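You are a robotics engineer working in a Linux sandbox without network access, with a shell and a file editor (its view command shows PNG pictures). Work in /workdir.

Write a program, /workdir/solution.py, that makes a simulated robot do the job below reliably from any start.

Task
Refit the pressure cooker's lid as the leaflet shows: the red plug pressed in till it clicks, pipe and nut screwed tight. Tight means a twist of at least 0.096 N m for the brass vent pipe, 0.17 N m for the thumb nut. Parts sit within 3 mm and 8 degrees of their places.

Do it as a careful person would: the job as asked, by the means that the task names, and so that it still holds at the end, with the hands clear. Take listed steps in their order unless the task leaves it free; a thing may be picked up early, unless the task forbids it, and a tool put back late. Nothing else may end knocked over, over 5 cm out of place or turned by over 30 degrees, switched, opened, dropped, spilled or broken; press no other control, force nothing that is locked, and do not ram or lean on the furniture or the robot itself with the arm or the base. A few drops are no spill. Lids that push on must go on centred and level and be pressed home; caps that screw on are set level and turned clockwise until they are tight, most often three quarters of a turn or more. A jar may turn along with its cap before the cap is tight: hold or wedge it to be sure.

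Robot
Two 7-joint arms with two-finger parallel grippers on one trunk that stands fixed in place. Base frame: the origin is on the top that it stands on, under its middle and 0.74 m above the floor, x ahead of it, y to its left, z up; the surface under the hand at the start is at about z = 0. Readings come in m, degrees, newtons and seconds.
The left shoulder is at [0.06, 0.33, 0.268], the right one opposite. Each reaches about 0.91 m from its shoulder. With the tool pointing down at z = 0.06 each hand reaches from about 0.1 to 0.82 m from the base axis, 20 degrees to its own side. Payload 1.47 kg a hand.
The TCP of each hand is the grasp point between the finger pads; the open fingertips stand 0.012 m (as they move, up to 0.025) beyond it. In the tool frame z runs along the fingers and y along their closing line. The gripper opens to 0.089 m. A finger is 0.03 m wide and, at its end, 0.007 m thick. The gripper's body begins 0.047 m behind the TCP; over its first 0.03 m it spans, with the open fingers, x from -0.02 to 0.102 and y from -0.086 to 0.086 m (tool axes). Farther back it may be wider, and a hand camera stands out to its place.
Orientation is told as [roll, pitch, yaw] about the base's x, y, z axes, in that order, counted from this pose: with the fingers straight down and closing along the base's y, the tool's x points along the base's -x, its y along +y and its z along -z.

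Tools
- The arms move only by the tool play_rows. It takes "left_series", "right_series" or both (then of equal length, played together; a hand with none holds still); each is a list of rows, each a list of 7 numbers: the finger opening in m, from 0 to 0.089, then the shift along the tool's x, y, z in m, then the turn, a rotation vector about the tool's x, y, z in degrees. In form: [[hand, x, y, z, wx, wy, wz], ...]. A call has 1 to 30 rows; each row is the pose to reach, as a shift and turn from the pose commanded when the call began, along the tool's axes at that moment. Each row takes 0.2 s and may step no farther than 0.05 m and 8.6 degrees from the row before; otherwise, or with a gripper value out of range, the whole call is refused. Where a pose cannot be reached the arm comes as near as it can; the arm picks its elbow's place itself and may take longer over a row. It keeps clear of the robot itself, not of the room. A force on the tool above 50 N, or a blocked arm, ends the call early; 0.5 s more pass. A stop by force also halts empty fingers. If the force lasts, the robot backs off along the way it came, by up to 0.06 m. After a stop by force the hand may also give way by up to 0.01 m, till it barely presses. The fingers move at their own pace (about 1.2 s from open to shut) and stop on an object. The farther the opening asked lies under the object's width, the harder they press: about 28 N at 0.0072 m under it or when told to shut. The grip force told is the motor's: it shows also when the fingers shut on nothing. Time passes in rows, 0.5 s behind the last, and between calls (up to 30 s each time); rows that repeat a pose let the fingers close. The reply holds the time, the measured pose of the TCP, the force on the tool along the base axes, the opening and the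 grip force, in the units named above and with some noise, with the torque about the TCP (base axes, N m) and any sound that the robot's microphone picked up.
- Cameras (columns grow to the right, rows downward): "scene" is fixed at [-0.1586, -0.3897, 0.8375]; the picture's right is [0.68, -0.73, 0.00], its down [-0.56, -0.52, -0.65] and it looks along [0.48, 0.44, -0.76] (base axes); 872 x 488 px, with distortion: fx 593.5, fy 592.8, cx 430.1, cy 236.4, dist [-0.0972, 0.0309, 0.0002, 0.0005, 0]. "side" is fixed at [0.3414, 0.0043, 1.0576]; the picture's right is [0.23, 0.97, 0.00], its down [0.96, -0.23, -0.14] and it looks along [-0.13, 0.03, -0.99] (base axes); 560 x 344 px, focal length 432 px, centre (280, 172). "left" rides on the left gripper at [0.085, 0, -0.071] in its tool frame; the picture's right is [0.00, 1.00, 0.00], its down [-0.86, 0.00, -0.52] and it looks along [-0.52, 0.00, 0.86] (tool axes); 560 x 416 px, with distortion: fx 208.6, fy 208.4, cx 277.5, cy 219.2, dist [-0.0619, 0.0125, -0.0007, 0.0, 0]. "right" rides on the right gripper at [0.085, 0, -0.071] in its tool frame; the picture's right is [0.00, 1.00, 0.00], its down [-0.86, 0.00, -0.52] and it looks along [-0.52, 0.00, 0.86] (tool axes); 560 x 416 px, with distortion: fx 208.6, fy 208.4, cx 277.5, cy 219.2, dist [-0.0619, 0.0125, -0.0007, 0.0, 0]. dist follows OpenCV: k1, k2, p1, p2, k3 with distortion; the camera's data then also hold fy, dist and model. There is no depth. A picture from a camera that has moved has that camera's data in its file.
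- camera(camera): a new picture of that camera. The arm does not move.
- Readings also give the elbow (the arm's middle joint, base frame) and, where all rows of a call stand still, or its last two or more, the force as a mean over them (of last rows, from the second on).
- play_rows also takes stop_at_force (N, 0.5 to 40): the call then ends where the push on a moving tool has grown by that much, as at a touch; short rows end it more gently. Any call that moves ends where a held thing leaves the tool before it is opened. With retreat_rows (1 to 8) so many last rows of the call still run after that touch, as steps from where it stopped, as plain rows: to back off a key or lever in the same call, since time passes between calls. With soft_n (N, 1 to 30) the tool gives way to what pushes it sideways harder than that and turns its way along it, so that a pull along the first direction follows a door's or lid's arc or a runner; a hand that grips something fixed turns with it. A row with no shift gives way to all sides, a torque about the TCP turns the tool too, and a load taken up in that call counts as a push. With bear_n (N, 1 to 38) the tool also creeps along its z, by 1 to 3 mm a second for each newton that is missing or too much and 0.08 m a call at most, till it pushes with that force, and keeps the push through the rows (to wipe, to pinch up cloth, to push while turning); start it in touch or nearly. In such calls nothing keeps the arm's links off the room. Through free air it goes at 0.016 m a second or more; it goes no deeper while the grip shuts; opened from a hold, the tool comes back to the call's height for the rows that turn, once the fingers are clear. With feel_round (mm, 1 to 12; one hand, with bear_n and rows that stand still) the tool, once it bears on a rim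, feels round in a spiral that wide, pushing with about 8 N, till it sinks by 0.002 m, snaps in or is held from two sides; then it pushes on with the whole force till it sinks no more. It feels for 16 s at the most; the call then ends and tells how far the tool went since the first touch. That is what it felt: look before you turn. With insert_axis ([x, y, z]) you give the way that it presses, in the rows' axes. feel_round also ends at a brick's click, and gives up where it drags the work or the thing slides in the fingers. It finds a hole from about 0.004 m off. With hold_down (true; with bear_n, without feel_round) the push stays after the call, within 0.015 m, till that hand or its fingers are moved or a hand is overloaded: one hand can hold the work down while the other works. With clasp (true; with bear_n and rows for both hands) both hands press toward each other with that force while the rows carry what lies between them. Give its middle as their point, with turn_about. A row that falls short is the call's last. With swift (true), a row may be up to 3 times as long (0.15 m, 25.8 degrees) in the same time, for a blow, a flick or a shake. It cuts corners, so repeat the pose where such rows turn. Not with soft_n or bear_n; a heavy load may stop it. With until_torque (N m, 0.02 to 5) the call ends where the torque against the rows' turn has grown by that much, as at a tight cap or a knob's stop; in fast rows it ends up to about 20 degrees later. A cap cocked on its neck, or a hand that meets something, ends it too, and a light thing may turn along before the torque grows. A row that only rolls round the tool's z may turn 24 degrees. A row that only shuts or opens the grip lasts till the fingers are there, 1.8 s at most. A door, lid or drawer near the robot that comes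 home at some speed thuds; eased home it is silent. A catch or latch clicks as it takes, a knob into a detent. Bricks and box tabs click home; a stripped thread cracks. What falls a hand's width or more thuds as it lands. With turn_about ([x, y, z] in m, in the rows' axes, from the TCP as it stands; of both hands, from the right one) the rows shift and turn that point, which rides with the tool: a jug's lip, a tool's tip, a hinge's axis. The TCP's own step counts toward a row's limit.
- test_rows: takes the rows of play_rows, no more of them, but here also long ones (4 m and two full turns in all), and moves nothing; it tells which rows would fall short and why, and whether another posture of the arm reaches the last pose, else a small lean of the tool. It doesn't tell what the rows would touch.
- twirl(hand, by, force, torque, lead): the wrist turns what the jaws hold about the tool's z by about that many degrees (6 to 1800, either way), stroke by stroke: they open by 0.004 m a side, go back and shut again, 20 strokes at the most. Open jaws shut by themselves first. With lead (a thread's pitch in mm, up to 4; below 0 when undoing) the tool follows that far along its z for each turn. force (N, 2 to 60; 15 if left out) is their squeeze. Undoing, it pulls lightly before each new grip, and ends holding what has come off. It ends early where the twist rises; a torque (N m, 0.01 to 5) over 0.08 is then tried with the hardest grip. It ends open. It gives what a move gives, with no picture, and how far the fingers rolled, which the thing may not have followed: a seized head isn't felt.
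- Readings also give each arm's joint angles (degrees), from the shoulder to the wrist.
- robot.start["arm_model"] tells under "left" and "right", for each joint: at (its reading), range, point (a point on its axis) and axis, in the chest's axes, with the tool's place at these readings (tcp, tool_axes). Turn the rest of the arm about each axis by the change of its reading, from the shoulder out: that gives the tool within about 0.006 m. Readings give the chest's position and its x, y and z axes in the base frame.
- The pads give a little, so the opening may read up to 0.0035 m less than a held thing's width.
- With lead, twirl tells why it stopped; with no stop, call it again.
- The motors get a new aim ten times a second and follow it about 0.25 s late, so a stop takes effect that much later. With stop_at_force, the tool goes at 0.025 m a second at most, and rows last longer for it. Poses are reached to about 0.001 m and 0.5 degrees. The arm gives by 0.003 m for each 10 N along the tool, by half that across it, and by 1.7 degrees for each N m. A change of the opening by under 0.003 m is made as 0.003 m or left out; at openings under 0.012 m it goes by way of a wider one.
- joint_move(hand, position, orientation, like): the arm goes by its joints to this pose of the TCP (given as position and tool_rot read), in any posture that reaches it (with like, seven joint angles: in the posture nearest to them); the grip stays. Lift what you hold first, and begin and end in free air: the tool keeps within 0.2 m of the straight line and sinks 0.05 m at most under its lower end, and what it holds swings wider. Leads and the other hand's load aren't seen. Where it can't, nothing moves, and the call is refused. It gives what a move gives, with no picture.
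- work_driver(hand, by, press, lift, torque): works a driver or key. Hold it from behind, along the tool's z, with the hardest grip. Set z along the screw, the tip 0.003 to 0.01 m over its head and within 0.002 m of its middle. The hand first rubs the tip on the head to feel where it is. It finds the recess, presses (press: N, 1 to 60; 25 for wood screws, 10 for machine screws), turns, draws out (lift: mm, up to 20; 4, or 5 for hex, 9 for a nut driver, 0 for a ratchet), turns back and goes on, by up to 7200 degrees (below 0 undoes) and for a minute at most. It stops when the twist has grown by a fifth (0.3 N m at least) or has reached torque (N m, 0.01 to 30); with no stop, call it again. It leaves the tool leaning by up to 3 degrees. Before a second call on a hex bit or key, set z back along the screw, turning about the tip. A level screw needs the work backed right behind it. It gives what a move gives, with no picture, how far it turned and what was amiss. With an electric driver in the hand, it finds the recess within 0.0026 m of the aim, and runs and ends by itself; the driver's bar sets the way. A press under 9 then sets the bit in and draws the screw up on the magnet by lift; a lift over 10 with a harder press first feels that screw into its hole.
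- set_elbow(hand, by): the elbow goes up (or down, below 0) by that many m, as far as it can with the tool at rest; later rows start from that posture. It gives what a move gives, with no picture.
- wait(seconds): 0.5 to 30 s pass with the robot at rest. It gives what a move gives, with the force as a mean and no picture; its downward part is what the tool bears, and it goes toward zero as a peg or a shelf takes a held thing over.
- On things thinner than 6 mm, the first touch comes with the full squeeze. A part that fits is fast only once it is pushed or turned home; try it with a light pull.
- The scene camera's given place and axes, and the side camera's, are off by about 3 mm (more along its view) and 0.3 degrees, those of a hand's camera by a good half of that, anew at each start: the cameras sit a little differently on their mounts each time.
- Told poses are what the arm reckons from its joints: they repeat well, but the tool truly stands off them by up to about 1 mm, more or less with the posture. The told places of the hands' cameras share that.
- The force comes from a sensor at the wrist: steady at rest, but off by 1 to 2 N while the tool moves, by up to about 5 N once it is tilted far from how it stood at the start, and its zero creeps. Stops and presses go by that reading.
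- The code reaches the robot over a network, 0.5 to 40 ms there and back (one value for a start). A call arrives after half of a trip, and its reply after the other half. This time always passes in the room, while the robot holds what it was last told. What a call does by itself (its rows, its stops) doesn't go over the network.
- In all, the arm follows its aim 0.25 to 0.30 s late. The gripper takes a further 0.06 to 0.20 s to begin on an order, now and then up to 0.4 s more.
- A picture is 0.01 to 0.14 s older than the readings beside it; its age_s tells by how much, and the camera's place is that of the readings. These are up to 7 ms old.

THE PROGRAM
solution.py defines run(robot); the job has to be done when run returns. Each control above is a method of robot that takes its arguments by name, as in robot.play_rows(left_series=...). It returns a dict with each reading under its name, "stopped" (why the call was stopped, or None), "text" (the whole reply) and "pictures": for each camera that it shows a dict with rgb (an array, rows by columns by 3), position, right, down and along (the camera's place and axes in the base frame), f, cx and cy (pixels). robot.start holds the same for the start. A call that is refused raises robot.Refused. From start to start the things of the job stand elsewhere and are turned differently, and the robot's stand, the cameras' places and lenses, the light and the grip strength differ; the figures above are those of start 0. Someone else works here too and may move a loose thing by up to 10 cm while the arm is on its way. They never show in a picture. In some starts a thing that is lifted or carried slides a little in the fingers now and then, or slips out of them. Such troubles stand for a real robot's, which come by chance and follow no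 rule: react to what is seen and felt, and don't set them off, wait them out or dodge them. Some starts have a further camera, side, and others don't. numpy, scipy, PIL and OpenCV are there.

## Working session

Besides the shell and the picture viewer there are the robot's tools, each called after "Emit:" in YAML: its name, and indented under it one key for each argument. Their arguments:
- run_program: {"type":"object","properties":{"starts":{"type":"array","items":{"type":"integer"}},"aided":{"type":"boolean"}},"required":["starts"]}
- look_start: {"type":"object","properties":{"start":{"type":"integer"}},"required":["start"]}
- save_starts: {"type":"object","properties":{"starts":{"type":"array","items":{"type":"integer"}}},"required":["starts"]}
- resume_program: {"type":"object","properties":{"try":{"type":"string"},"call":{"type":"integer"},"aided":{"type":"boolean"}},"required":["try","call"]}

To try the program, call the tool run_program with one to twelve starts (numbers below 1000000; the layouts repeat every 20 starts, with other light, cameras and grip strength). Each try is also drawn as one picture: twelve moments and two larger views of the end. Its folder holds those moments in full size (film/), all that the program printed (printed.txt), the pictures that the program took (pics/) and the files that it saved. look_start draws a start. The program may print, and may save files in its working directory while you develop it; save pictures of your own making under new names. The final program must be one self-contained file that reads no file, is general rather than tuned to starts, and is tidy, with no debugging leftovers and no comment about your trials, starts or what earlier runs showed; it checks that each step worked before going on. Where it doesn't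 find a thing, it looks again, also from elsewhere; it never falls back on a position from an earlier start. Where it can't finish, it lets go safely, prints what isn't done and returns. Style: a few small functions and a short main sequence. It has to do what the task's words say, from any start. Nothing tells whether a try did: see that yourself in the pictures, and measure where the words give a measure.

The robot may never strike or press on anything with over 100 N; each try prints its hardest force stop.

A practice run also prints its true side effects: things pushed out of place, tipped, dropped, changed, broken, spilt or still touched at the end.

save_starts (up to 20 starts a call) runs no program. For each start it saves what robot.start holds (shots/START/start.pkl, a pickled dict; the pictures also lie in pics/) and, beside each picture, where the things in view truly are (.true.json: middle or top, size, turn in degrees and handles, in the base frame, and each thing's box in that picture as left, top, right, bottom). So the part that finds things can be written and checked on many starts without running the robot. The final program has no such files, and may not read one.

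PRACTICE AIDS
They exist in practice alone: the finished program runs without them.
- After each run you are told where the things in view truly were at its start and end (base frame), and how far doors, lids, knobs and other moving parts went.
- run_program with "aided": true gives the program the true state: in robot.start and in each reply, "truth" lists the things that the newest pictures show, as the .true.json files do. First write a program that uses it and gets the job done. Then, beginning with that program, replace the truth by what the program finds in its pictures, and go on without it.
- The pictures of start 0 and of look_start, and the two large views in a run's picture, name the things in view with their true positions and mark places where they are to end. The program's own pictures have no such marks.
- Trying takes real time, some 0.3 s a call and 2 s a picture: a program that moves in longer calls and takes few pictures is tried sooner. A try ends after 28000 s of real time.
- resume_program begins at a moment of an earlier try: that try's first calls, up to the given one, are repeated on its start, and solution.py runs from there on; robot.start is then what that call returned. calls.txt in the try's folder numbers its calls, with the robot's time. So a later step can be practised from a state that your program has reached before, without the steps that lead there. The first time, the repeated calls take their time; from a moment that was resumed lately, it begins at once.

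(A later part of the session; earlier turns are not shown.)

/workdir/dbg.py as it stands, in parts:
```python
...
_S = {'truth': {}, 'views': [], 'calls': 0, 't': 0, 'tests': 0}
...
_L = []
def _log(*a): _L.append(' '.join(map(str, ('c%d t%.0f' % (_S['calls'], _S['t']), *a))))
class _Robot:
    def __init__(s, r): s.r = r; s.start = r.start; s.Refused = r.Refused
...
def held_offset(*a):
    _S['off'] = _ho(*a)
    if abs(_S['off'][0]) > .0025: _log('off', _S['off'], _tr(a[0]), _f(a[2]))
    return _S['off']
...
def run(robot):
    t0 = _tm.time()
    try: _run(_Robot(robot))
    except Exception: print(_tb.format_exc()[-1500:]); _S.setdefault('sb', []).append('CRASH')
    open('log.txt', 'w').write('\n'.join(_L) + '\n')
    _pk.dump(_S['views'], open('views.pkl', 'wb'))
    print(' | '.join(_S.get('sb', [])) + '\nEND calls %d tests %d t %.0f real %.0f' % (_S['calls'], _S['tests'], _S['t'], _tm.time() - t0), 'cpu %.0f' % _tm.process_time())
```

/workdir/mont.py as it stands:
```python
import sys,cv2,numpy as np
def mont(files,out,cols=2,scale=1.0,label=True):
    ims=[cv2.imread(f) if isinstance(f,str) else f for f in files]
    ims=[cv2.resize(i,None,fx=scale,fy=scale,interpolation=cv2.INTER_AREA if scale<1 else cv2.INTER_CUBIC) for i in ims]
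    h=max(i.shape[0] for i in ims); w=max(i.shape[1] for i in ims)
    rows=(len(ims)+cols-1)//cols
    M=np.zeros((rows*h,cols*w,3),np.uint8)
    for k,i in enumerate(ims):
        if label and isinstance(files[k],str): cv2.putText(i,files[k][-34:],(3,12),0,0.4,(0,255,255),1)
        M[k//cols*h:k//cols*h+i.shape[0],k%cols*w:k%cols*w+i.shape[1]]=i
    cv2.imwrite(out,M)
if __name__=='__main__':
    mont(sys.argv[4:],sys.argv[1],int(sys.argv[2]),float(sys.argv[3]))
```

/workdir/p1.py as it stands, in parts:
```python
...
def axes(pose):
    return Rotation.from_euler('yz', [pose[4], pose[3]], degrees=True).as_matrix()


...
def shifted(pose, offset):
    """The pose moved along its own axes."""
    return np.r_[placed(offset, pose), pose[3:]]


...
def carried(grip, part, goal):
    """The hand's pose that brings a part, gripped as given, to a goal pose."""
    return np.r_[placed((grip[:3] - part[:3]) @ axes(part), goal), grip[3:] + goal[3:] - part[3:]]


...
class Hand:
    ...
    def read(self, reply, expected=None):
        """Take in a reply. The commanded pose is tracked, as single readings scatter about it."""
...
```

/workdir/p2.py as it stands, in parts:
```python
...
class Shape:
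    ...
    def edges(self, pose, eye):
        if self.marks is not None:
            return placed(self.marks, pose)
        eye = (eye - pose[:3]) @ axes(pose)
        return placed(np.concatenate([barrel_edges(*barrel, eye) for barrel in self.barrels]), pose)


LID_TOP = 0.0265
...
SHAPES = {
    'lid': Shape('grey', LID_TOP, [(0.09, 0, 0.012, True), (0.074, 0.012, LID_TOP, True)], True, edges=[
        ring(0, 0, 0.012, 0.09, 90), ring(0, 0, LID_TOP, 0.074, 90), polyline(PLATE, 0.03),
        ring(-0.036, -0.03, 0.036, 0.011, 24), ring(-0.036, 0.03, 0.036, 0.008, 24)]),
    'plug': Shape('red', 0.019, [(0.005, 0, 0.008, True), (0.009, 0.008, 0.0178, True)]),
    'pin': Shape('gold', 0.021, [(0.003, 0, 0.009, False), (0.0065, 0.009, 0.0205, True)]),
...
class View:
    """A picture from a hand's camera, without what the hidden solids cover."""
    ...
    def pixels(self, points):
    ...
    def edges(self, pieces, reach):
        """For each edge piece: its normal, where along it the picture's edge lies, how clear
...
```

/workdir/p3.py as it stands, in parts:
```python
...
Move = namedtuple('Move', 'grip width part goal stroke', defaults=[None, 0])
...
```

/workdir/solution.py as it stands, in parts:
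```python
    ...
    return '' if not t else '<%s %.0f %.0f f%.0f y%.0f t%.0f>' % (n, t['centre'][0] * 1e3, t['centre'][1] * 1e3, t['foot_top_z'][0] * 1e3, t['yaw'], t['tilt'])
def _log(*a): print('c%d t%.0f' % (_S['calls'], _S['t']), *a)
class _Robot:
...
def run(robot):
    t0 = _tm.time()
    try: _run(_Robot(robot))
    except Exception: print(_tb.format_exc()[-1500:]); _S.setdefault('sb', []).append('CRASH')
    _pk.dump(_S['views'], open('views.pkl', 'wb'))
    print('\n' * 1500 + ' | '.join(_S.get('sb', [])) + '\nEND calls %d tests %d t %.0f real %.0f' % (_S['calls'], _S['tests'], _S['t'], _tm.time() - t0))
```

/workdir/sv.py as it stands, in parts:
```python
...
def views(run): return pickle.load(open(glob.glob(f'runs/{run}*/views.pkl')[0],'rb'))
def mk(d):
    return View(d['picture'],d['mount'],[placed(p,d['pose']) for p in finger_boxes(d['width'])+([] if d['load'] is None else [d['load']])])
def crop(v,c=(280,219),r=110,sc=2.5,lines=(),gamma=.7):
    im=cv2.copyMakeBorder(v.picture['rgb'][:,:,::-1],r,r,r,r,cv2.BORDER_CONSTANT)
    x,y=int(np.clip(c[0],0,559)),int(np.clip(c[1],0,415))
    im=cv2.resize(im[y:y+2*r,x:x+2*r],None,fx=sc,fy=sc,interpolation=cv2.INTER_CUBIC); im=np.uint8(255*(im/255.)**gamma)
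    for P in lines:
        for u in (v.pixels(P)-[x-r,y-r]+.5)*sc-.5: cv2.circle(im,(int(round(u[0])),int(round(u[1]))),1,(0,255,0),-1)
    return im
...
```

Emit:
run_program:
  starts: [0,4,10]
  aided: true

```text
start 0: the program ran to its end; ended at 740 s after 495 calls; force stops 0; side effects: none; picture: runs/023_start0/film.png
truly, at the start (base frame, m): small cooker lid middle [0.222, -0.067, 0.03], turned 116.0 degrees; yellow pressure pin middle [0.385, 0.144, 0.011], turned 44.0 degrees; valve weight middle [0.385, 0.229, 0.016], turned -109.0 degrees; black lid handle middle [0.407, -0.168, 0.008], turned 101.0 degrees; red safety plug middle [0.236, 0.083, 0.01], turned 117.0 degrees; brass vent pipe middle [0.272, 0.383, 0.01], turned -157.0 degrees; thumb nut middle [0.287, -0.224, 0.007], turned 157.0 degrees; leaflet middle [0.558, 0.029, 0.133], turned -90.0 degrees; valve board middle [0.23, 0.27, 0.009], turned -90.0 degrees
truly, at the end (base frame, m): small cooker lid middle [0.221, -0.071, 0.03], turned 117.0 degrees; yellow pressure pin middle [0.21, -0.117, 0.038], turned 10.0 degrees; valve weight middle [0.221, -0.07, 0.066], turned -164.0 degrees; black lid handle middle [0.169, 0.03, 0.038], turned 117.0 degrees; red safety plug middle [0.264, -0.089, 0.038], turned 114.0 degrees; brass vent pipe middle [0.221, -0.071, 0.047], turned 60.0 degrees; thumb nut middle [0.189, -0.008, 0.053], turned -73.0 degrees
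, 'until_torque': 0.09} [188.7  -9.3  76.6] 158.1 F [0.2, -0.4, 3.9] Mz 0.01 gap 0.0246 
c466 t693      {'bear_n': 4, 'until_torque': 0.09} [188.8  -8.5  76.7] 157.7 F [-0.5, -1.0, 3.3] Mz 0.02 gap 0.0246 
c471 t704      {'bear_n': 4, 'until_torque': 0.09} [188.5  -8.9  77.2] 158.0 F [-0.4, -0.7, 3.3] Mz 0.02 gap 0.0246 
c478 t715      {'bear_n': 4, 'until_torque': 0.09} [188.6  -9.2  76.5] 158.9 F [-0.4, 0.2, 0.3] Mz -0.09 gap 0.0246 r 15: the torque grew by the amount aske
c484 t723      {'bear_n': 10} [189.   -8.   76.1] -26.1 F [-1.9, -0.8, 8.3] Mz 0.17 gap 0.0242 
c485 t724      {'bear_n': 10} [189.2  -7.9  75.9] -30.8 F [-2.1, -1.2, 8.9] Mz 0.26 gap 0.0246 
c485 t724 tighten [188.4 -9.2 76.8 338.2 0] -> True 
c491 t732      {'stop_at_force': 2.5} [188.8  -8.4  84.6] -30.7 F [0.3, 0.4, 0.8] Mz 0.01 gap 0.0 r 7: the force on the tool changed by as
c491 t732 touch R nut -> -0.0004 
c492 t733 fit nut -> None 



































































































































































































































































































































































































































































































































































































































































































































































































































































































































































































































































































































































































































































































































































































































































































































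
























c137 the pipe is not in the fingers
END calls 495 tests 24 t 740 real 1359

start 4: the program ran to its end; ended at 252 s after 188 calls; force stops 0; side effects: none; picture: runs/023_start4/film.png
truly, at the start (base frame, m): small cooker lid middle [0.393, -0.11, 0.03], turned -145.0 degrees; yellow pressure pin middle [0.195, -0.092, 0.011], turned -37.0 degrees; valve weight middle [0.303, 0.317, 0.016], turned -132.0 degrees; black lid handle middle [0.45, -0.399, 0.008], turned 87.0 degrees; red safety plug middle [0.167, -0.034, 0.01], turned -33.0 degrees; brass vent pipe middle [0.218, 0.185, 0.01], turned 112.0 degrees; thumb nut middle [0.34, -0.281, 0.007], turned -132.0 degrees; leaflet middle [0.634, -0.15, 0.133], turned -90.0 degrees; valve board middle [0.28, 0.12, 0.009], turned -90.0 degrees
truly, at the end (base frame, m): small cooker lid middle [0.395, -0.109, 0.03], turned -145.0 degrees; yellow pressure pin middle [0.195, -0.092, 0.011], turned -37.0 degrees; valve weight middle [0.303, 0.317, 0.016], turned -132.0 degrees; black lid handle middle [0.45, -0.399, 0.008], turned 87.0 degrees; red safety plug middle [0.407, -0.064, 0.038], turned -26.0 degrees; brass vent pipe middle [0.218, 0.185, 0.01], turned 112.0 degrees; thumb nut middle [0.34, -0.281, 0.007], turned -132.0 degrees
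op_at_force': 2.5} [405.5 -63.9  72.6] -142.4 F [0.2, 0.3, 1.1] Mz 0.0 gap 0.0 r 7: the force on the tool changed by as
c180 t240 touch R plug -> 0.0006 
c181 t241      {'bear_n': 15} [406.7 -63.1  72.5] -142.3 F [-4.1, -2.2, 15.2] Mz 0.0 gap 0.0 
c182 t242      {'bear_n': 25} [407.4 -62.7  72.3] -142.3 F [-6.5, -4.6, 24.5] Mz -0.01 gap 0.0 
c183 t244 HEARD snap
c183 t244      {'bear_n': 32} [407.7 -62.5  71.4] -142.3 F [-8.9, -6.1, 31.1] Mz -0.01 gap 0.0 
c185 t245 fit plug -> None 
c185 t245 SETBACK the pin stands on its head
the pin stands on its head
c185 t245 SETBACK the pin stands on its head
the pin stands on its head
c185 t245 SETBACK the pin stands on its head
the pin stands on its head
c185 t245 SETBACK the pin stands on its head
the pin stands on its head
not done: pin




























































































































































































































































































































































































































































































































































































































































































































































































































































































































































































































































































































































































































































































































































































































































































































































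c66 the plug is not in the fingers | c185 the pin stands on its head | c185 the pin stands on its head | c185 the pin stands on its head | c185 the pin stands on its head
END calls 188 tests 12 t 252 real 344

start 10: the program ran to its end; ended at 138 s after 95 calls; force stops 0; side effects: none; picture: runs/023_start10/film.png
truly, at the start (base frame, m): small cooker lid middle [0.422, 0.068, 0.03], turned 95.0 degrees; yellow pressure pin middle [0.418, 0.236, 0.011], turned -15.0 degrees; valve weight middle [0.185, 0.304, 0.016], turned 83.0 degrees; black lid handle middle [0.388, -0.152, 0.008], turned 104.0 degrees; red safety plug middle [0.276, 0.111, 0.01], turned -72.0 degrees; brass vent pipe middle [0.409, 0.359, 0.01], turned 128.0 degrees; thumb nut middle [0.464, -0.144, 0.007], turned -5.0 degrees; valve board middle [0.28, 0.32, 0.009], turned -90.0 degrees; leaflet middle [0.636, 0.033, 0.133], turned -90.0 degrees
truly, at the end (base frame, m): small cooker lid middle [0.422, 0.068, 0.03], turned 95.0 degrees; yellow pressure pin middle [0.418, 0.236, 0.011], turned -15.0 degrees; valve weight middle [0.185, 0.304, 0.016], turned 83.0 degrees; black lid handle middle [0.388, -0.152, 0.008], turned 104.0 degrees; red safety plug middle [0.455, 0.035, 0.038], turned -65.0 degrees; brass vent pipe middle [0.409, 0.359, 0.01], turned 128.0 degrees; thumb nut middle [0.464, -0.144, 0.007], turned -5.0 degrees
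.0 r 7: the force on the tool changed by as
c81 t121 touch L plug -> 0.0005 
c82 t123      {'bear_n': 15} [454.8  32.7  72.3] 143.5 F [-4.8, 1.6, 15.7] Mz 0.01 gap 0.0 
c83 t124 HEARD snap
c83 t124      {'bear_n': 25} [454.7  32.7  71.3] 143.5 F [-7.8, 3.9, 23.9] Mz 0.02 gap 0.0 
c85 t126 fit plug -> None 
c87 t126 plan pin False -> (L Move(grip[416.6 235.0 36.5 165.0 0] goal[394.5 28.2 37.5 -27.1 0] 0)) 
c92 t131 find pin list -> True [413.1 236.1 10.5 0.0 180] <pin 418 236 f0 y-15 t0> [0.81]
c92 t131 pick L pin -> None w 0.0266
c92 t131 SETBACK the pin stands on its head
the pin stands on its head
c92 t131 SETBACK the pin stands on its head
the pin stands on its head
c92 t131 SETBACK the pin stands on its head
the pin stands on its head
c92 t131 SETBACK the pin stands on its head
the pin stands on its head
not done: pin




























































































































































































































































































































































































































































































































































































































































































































































































































































































































































































































































































































































































































































































































































































































































































































































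c92 the pin stands on its head | c92 the pin stands on its head | c92 the pin stands on its head | c92 the pin stands on its head
END calls 95 tests 6 t 138 real 184
```

```bash
cd /workdir
python3 - <<'EOF'
s=open('dbg.py').read()
s=s.replace("def _log(*a): print('c%d t%.0f' % (_S['calls'], _S['t']), *a)","_L = []\ndef _log(*a): _L.append(' '.join(map(str, ('c%d t%.0f' % (_S['calls'], _S['t']), *a))))")
s=s.replace("'\\n' * 1500 + ","").replace("    _pk.dump(_S['views']","    open('log.txt', 'w').write('\\n'.join(_L) + '\\n')\n    _pk.dump(_S['views']")
s=s.replace("_tm.time() - t0))","_tm.time() - t0), 'cpu %.0f' % _tm.process_time())")
open('dbg.py','w').write(s)
EOF
grep -v '^$' runs/023_start0/printed.txt | sed -n '30,140p' | grep -v "bear_n': 4" | sed 's/Move(grip//; s/the force on the tool changed by as//' | cut -c1-150
```

```text
c116 t162      {'stop_at_force': 3} [ 211.3 -115.3   70.9] 108.7 F [-0.6, 0.4, 0.1] Mz -0.01 gap 0.0129 r 3: 
c117 t163      {'bear_n': 6} [ 211.6 -115.6   70.8] 108.7 F [-1.7, 2.4, 5.3] Mz -0.01 gap 0.0129 
c118 t166      {'bear_n': 7, 'feel_round': 3} [ 210.6 -115.8   63.2] 108.6 F [-0.5, 0.4, 0.6] Mz -0.01 gap 0.0129 r 4: it sank and bears again, or is 
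c118 t166 insert [211.1 -115.3 63.6 108.7 -0] -> True [210.6 -115.8 63.2 108.6 1]
c123 t173      {'stop_at_force': 2.5} [ 210.8 -115.1   72.3] 108.8 F [-0.5, -0.2, 0.4] Mz 0.0 gap 0.0 r 7: 
c123 t173 touch L pin -> -0.0007 
c124 t174 fit pin -> None 
c126 t174 plan pipe False -> (L [275.6 384.4 28.0 209.4 0] goal[310.0 90.0 9.3 46.2 90] 0)) 
c131 t181 find pipe list -> True [272.5 382.4 9.3 201.8 90] <pipe 272 383 f0 y-157 t90> [0.74]
c137 t190 SETBACK the pipe is not in the fingers
the pipe is not in the fingers
c168 t238 find lid list -> True [221.3 -68.6 13.2 115.5 0] <lid 222 -70 f0 y116 t0> [0.79]
c168 t238 find pipe list -> True [324.5 343.1 9.3 -4.6 90] <pipe 326 344 f-3 y87 t90> [0.69, 0.0, 0.0, 0.0, 0.0]
c172 t246 plan pipe False -> (L [321.0 343.3 28.0 175.4 0] goal[310.0 90.0 9.3 46.2 90] 0)) 
c177 t252 find pipe list -> True [323.4 343.5 9.3 -5.7 90] <pipe 326 344 f-3 y87 t90> [0.73]
c183 t260 pick L pipe -> [320.1 343.7 27.8 174.4 -0] goal[310.0 90.0 9.3 46.2 90] 0) w 0.0187
c188 t266      {'stop_at_force': 2.5} [307.3  87.5  28.7] -133.7 F [0.2, 0.6, 0.6] Mz -0.01 gap 0.0183 r 5: 
c190 t269 put_down -> None 
c192 t269 plan pipe False -> (L [328.0 108.8 29.6 46.2 50] goal[340.0 150.0 18.5 237.3 0] 0)) 
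c199 t278 find pipe list -> True [310.4 90.6 9.3 45.8 90] <pipe 312 92 f-4 y136 t90> [0.72]
c205 t286 pick L pipe -> [328.8 109.3 29.8 45.7 50] goal[340.0 150.0 18.5 237.3 0] 0) w 0.0066
c213 t300 put_down -> None 
c215 t300 plan pipe False -> (L [340.0 150.0 36.5 150.0 0] goal[221.3 -68.6 51.5 289.3 0] 180)) 
c221 t306 find pipe list -> True [337.8 146.0 18.5 0.0 0] <pipe 338 147 f0 y2 t0> [0.78]
c221 t306 pick L pipe -> None w 0.0328
c223 t306 plan pipe False -> (L [337.8 146.0 36.5 150.0 0] goal[221.3 -68.6 51.5 412.0 0] 180)) 
c229 t311 find pipe list -> True [337.8 146.0 18.5 0.0 0] <pipe 338 147 f0 y2 t0> [0.79]
c235 t318 pick L pipe -> [337.7 145.8 36.1 150.0 0] goal[221.3 -68.6 51.5 412.0 0] 180) w 0.0187
c239 t323 sight_lid L View -> True [221.2 -71.2 13.2 115.3 0] <lid 222 -70 f0 y116 t0> agree 0.81
c239 t323 aim -> [220.7 -69.9 69.1 202.0 0] <pipe 222 -69 f106 y54 t3>[221.6 -68.6 126.3 411.9 0] off [-0.6  1.6]
c244 t328      {'stop_at_force': 3} [221.3 -70.7  70.2] -158.1 F [-0.7, 0.7, 0.8] Mz 0.01 gap 0.0187 r 3: 
c244 t328 insert [220.7 -69.9 69.1 202.0 0] -> True [221.3 -70.7 70.2 201.9 0]
c295 t415      {'bear_n': 10} [222.1 -71.6  67.1] -162.4 F [-2.0, 4.2, 11.0] Mz 0.17 gap 0.0187 
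c295 t415 tighten [221.3 -70.7 67.3 201.9 0] -> True 
c301 t423      {'stop_at_force': 2.5} [221.2 -71.3  89.4] -162.2 F [0.0, 0.0, 0.4] Mz 0.0 gap 0.0 r 7: 
c301 t423 touch L pipe -> -0.0006 
c302 t424 fit pipe -> None 
c304 t424 plan weight False -> (L [384.9 229.6 40.0 165.0 0] goal[221.2 -71.2 66.0 -53.1 0] 0)) 
c309 t430 find weight list -> True [383.9 228.5 16.0 0.0 0] <weight 385 229 f0 y-109 t0> [0.77]
c317 t440 pick L weight -> [383.6 228.4 40.1 164.9 -0] goal[221.2 -71.2 66.0 -53.1 0] 0) w 0.0300
c321 t445 sight_lid L View -> True [221.8 -72.5 13.2 117.0 0] <lid 223 -71 f0 y117 t0> agree 0.74
c321 t445 aim -> [223.0 -71.8 90.1 111.8 -0] <weight 222 -72 f125 y-162 t0>[222.0 -71.4 141.2 -53.0 -0] off [-2.   1.6]
c325 t450      {'stop_at_force': 3} [223.5 -72.2 104.2] 111.9 F [0.2, 0.4, -0.6] Mz -0.01 gap 0.03 r 3: 
c326 t451      {'bear_n': 6} [223.1 -72.1 100.1] 111.9 F [0.1, 0.3, -1.0] Mz 0.0 gap 0.03 
c327 t469      {'bear_n': 7, 'feel_round': 3} [221.7 -70.1  89.8] 111.5 F [-2.7, -2.8, 7.0] Mz -0.01 gap 0.0296 
c327 t469 insert [223.0 -71.8 90.1 111.8 -0] -> True [221.7 -70.1 89.8 111.5 1]
c333 t477      {'stop_at_force': 2.5} [221.6 -72.9 106.5] 111.5 F [0.0, 0.3, 0.6] Mz -0.02 gap 0.0 r 7: 
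c333 t477 touch L weight -> -0.0005 
c334 t478 fit weight -> None 
c339 t485 plan handle False -> (R [415.3 -215.6 28.0 281.1 0] goal[170.2 28.6 38.0 117.0 0] 0)) 
c349 t501 find lid list -> True [221.1 -70.7 13.2 117.1 0] <lid 222 -72 f0 y117 t0> [0.82]
c349 t501 calibrate R -> None [-0.0006 -0.0005  0.0001 -0.004   0.0023  0.0009] [220.9 -70.6 13.2 117.3 0] <lid 222 -72 f0 y117 t0>
c351 t501 plan handle False -> (R [415.3 -215.6 28.0 281.1 0] goal[168.9 30.3 38.0 117.3 0] 0)) 
c356 t509 find handle list -> True [406.5 -167.2 8.0 100.4 0] <handle 407 -168 f0 y101 t0> [0.86]
c366 t520 pick R handle -> [415.2 -216.6 27.8 280.6 0] goal[168.9 30.3 38.0 117.3 0] 0) w 0.0281
c370 t525 sight_lid R View -> True [221.0 -70.6 13.2 117.3 0] <lid 222 -72 f0 y117 t0> agree 0.60
c370 t525 aim -> [192.6 -14.1 57.8 297.5 0] <handle 223 57 f103 y117 t0>[223.3 58.2 111.8 117.1 -0] off [-0.2 -1. ]
c375 t532      {'stop_at_force': 3} [192.7 -14.4  58.1] -62.2 F [0.2, 0.4, 0.4] Mz 0.0 gap 0.0281 r 10: the force on the tool changed by a
c375 t532 insert [192.6 -14.1 57.8 297.5 0] -> True [192.7 -14.4 58.1 297.8 0]
c377 t534 fit handle -> None 
c379 t534 plan nut False -> (R [286.2 -223.8 28.0 210.0 0] goal[188.9 -8.5 59.0 128.2 0] 180)) 
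c384 t541 find nut list -> True [286.6 -223.4 7.0 0.0 0] <nut 287 -224 f0 y157 t0> [0.88]
c390 t548 pick R nut -> [286.8 -223.1 28.5 210.1 0] goal[188.9 -8.5 59.0 128.2 0] 180) w 0.0250
c394 t554 sight_lid R View -> True [220.7 -70.3 13.2 113.6 0] <lid 222 -71 f0 y117 t0> agree 0.58
c394 t554 aim -> [192.6 -3.7 80.5 338.3 0] <nut 190 -9 f126 y-71 t0>[189.9 -8.3 133.3 128.0 -0] off [-1.4 -0.1]
c397 t558      {'stop_at_force': 3} [192.9  -3.9  88.4] -21.6 F [-0.4, 0.3, 0.3] Mz 0.0 gap 0.0246 r 3: 
c398 t559      {'bear_n': 6} [193.1  -3.4  88.4] -21.5 F [-1.5, -2.3, 7.2] Mz -0.01 gap 0.0246 
c399 t576      {'bear_n': 7, 'feel_round': 3} [189.7  -3.5  88.3] -22.8 F [1.2, -1.8, 6.8] Mz -0.02 gap 0.0246 
c401 t578 insert [192.6 -3.7 80.5 338.3 0] -> False [191.4 -2.8 163.9 337.4 -0]
c404 t580 sight_lid R View -> True [220.8 -70.5 13.2 117.2 0] <lid 222 -71 f0 y117 t0> agree 0.61
c404 t580 aim -> [188.4 -8.5 80.5 338.3 0] <nut 193 -7 f127 y-70 t1>[193.1 -6.3 134.1 128.1 0] off [-0.6  0.3]
c409 t586      {'stop_at_force': 3} [188.9  -8.7  86.7] -21.8 F [0.1, 0.5, -0.7] Mz -0.01 gap 0.0246 r 4: 
c410 t587      {'bear_n': 6} [188.4  -9.2  80.2] -21.8 F [-1.3, -2.5, 6.7] Mz 0.0 gap 0.0246 
c410 t587 insert [188.4 -8.5 80.5 338.3 0] -> True [188.4 -9.2 80.2 338.2 -0]
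c484 t723      {'bear_n': 10} [189.   -8.   76.1] -26.1 F [-1.9, -0.8, 8.3] Mz 0.17 gap 0.0242 
c485 t724      {'bear_n': 10} [189.2  -7.9  75.9] -30.8 F [-2.1, -1.2, 8.9] Mz 0.26 gap 0.0246 
c485 t724 tighten [188.4 -9.2 76.8 338.2 0] -> True 
c491 t732      {'stop_at_force': 2.5} [188.8  -8.4  84.6] -30.7 F [0.3, 0.4, 0.8] Mz 0.01 gap 0.0 r 7: 
c491 t732 touch R nut -> -0.0004 
c492 t733 fit nut -> None 
c137 the pipe is not in the fingers
END calls 495 tests 24 t 740 real 1359
```

View /workdir/runs/023_start0/film.png

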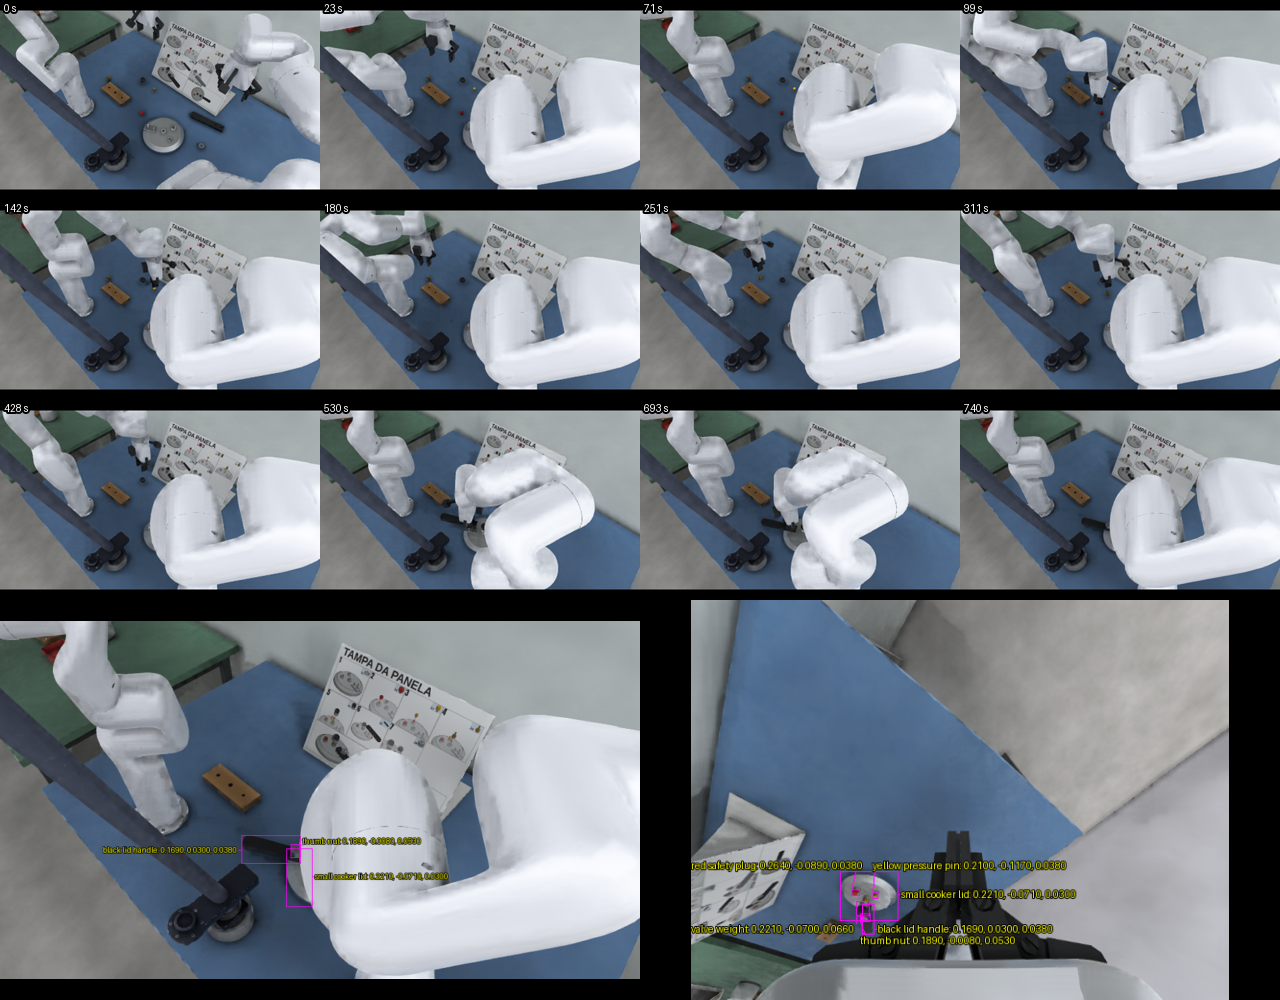

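```bash
cd /workdir && cat > t15.py <<'EOF'
from sv import *
D=views('023_start0'); o=[]
G=lambda c:[d for d in D if d['call']==c][0]
d=G(394); v=mk(d); lid=np.array([.2208,-.0705,LID_TOP/2,117.2,0])
o.append(crop(v,(280,200),180,1.5,[SHAPES['lid'].edges(lid,v.eye)[:,0]]))
st=shifted(lid,[.07,0,.054-LID_TOP/2]); o.append(crop(v,v.pixels(st[:3]),45,6,[SHAPES['stud'].edges(st,v.eye)[:,0]]))
d=G(309); v=mk(d); P=np.array([.3839,.2285,.016,0,0]); o.append(crop(v,v.pixels(P[:3]),30,9,[SHAPES['weight'].edges(P,v.eye)[:,0]]))
for c in (321,370,394):
    d=G(c); n,m=d['held']; m=Move(*m); v=View(d['picture'],d['mount']); P=carried(m.part,m.grip,d['pose'])
    off=held_offset(n,v,P,d['pose']); P[:3]+=axes(d['pose'])[:,:2]@off
    o.append(crop(v,v.pixels(P[:3]),*((45,6) if n!='handle' else (180,1.5)),[SHAPES[n].edges(P,v.eye)[:,0]]))
mont(o,'v/a.png',3)
EOF
python3 t15.py
```

```text
(no output)
```

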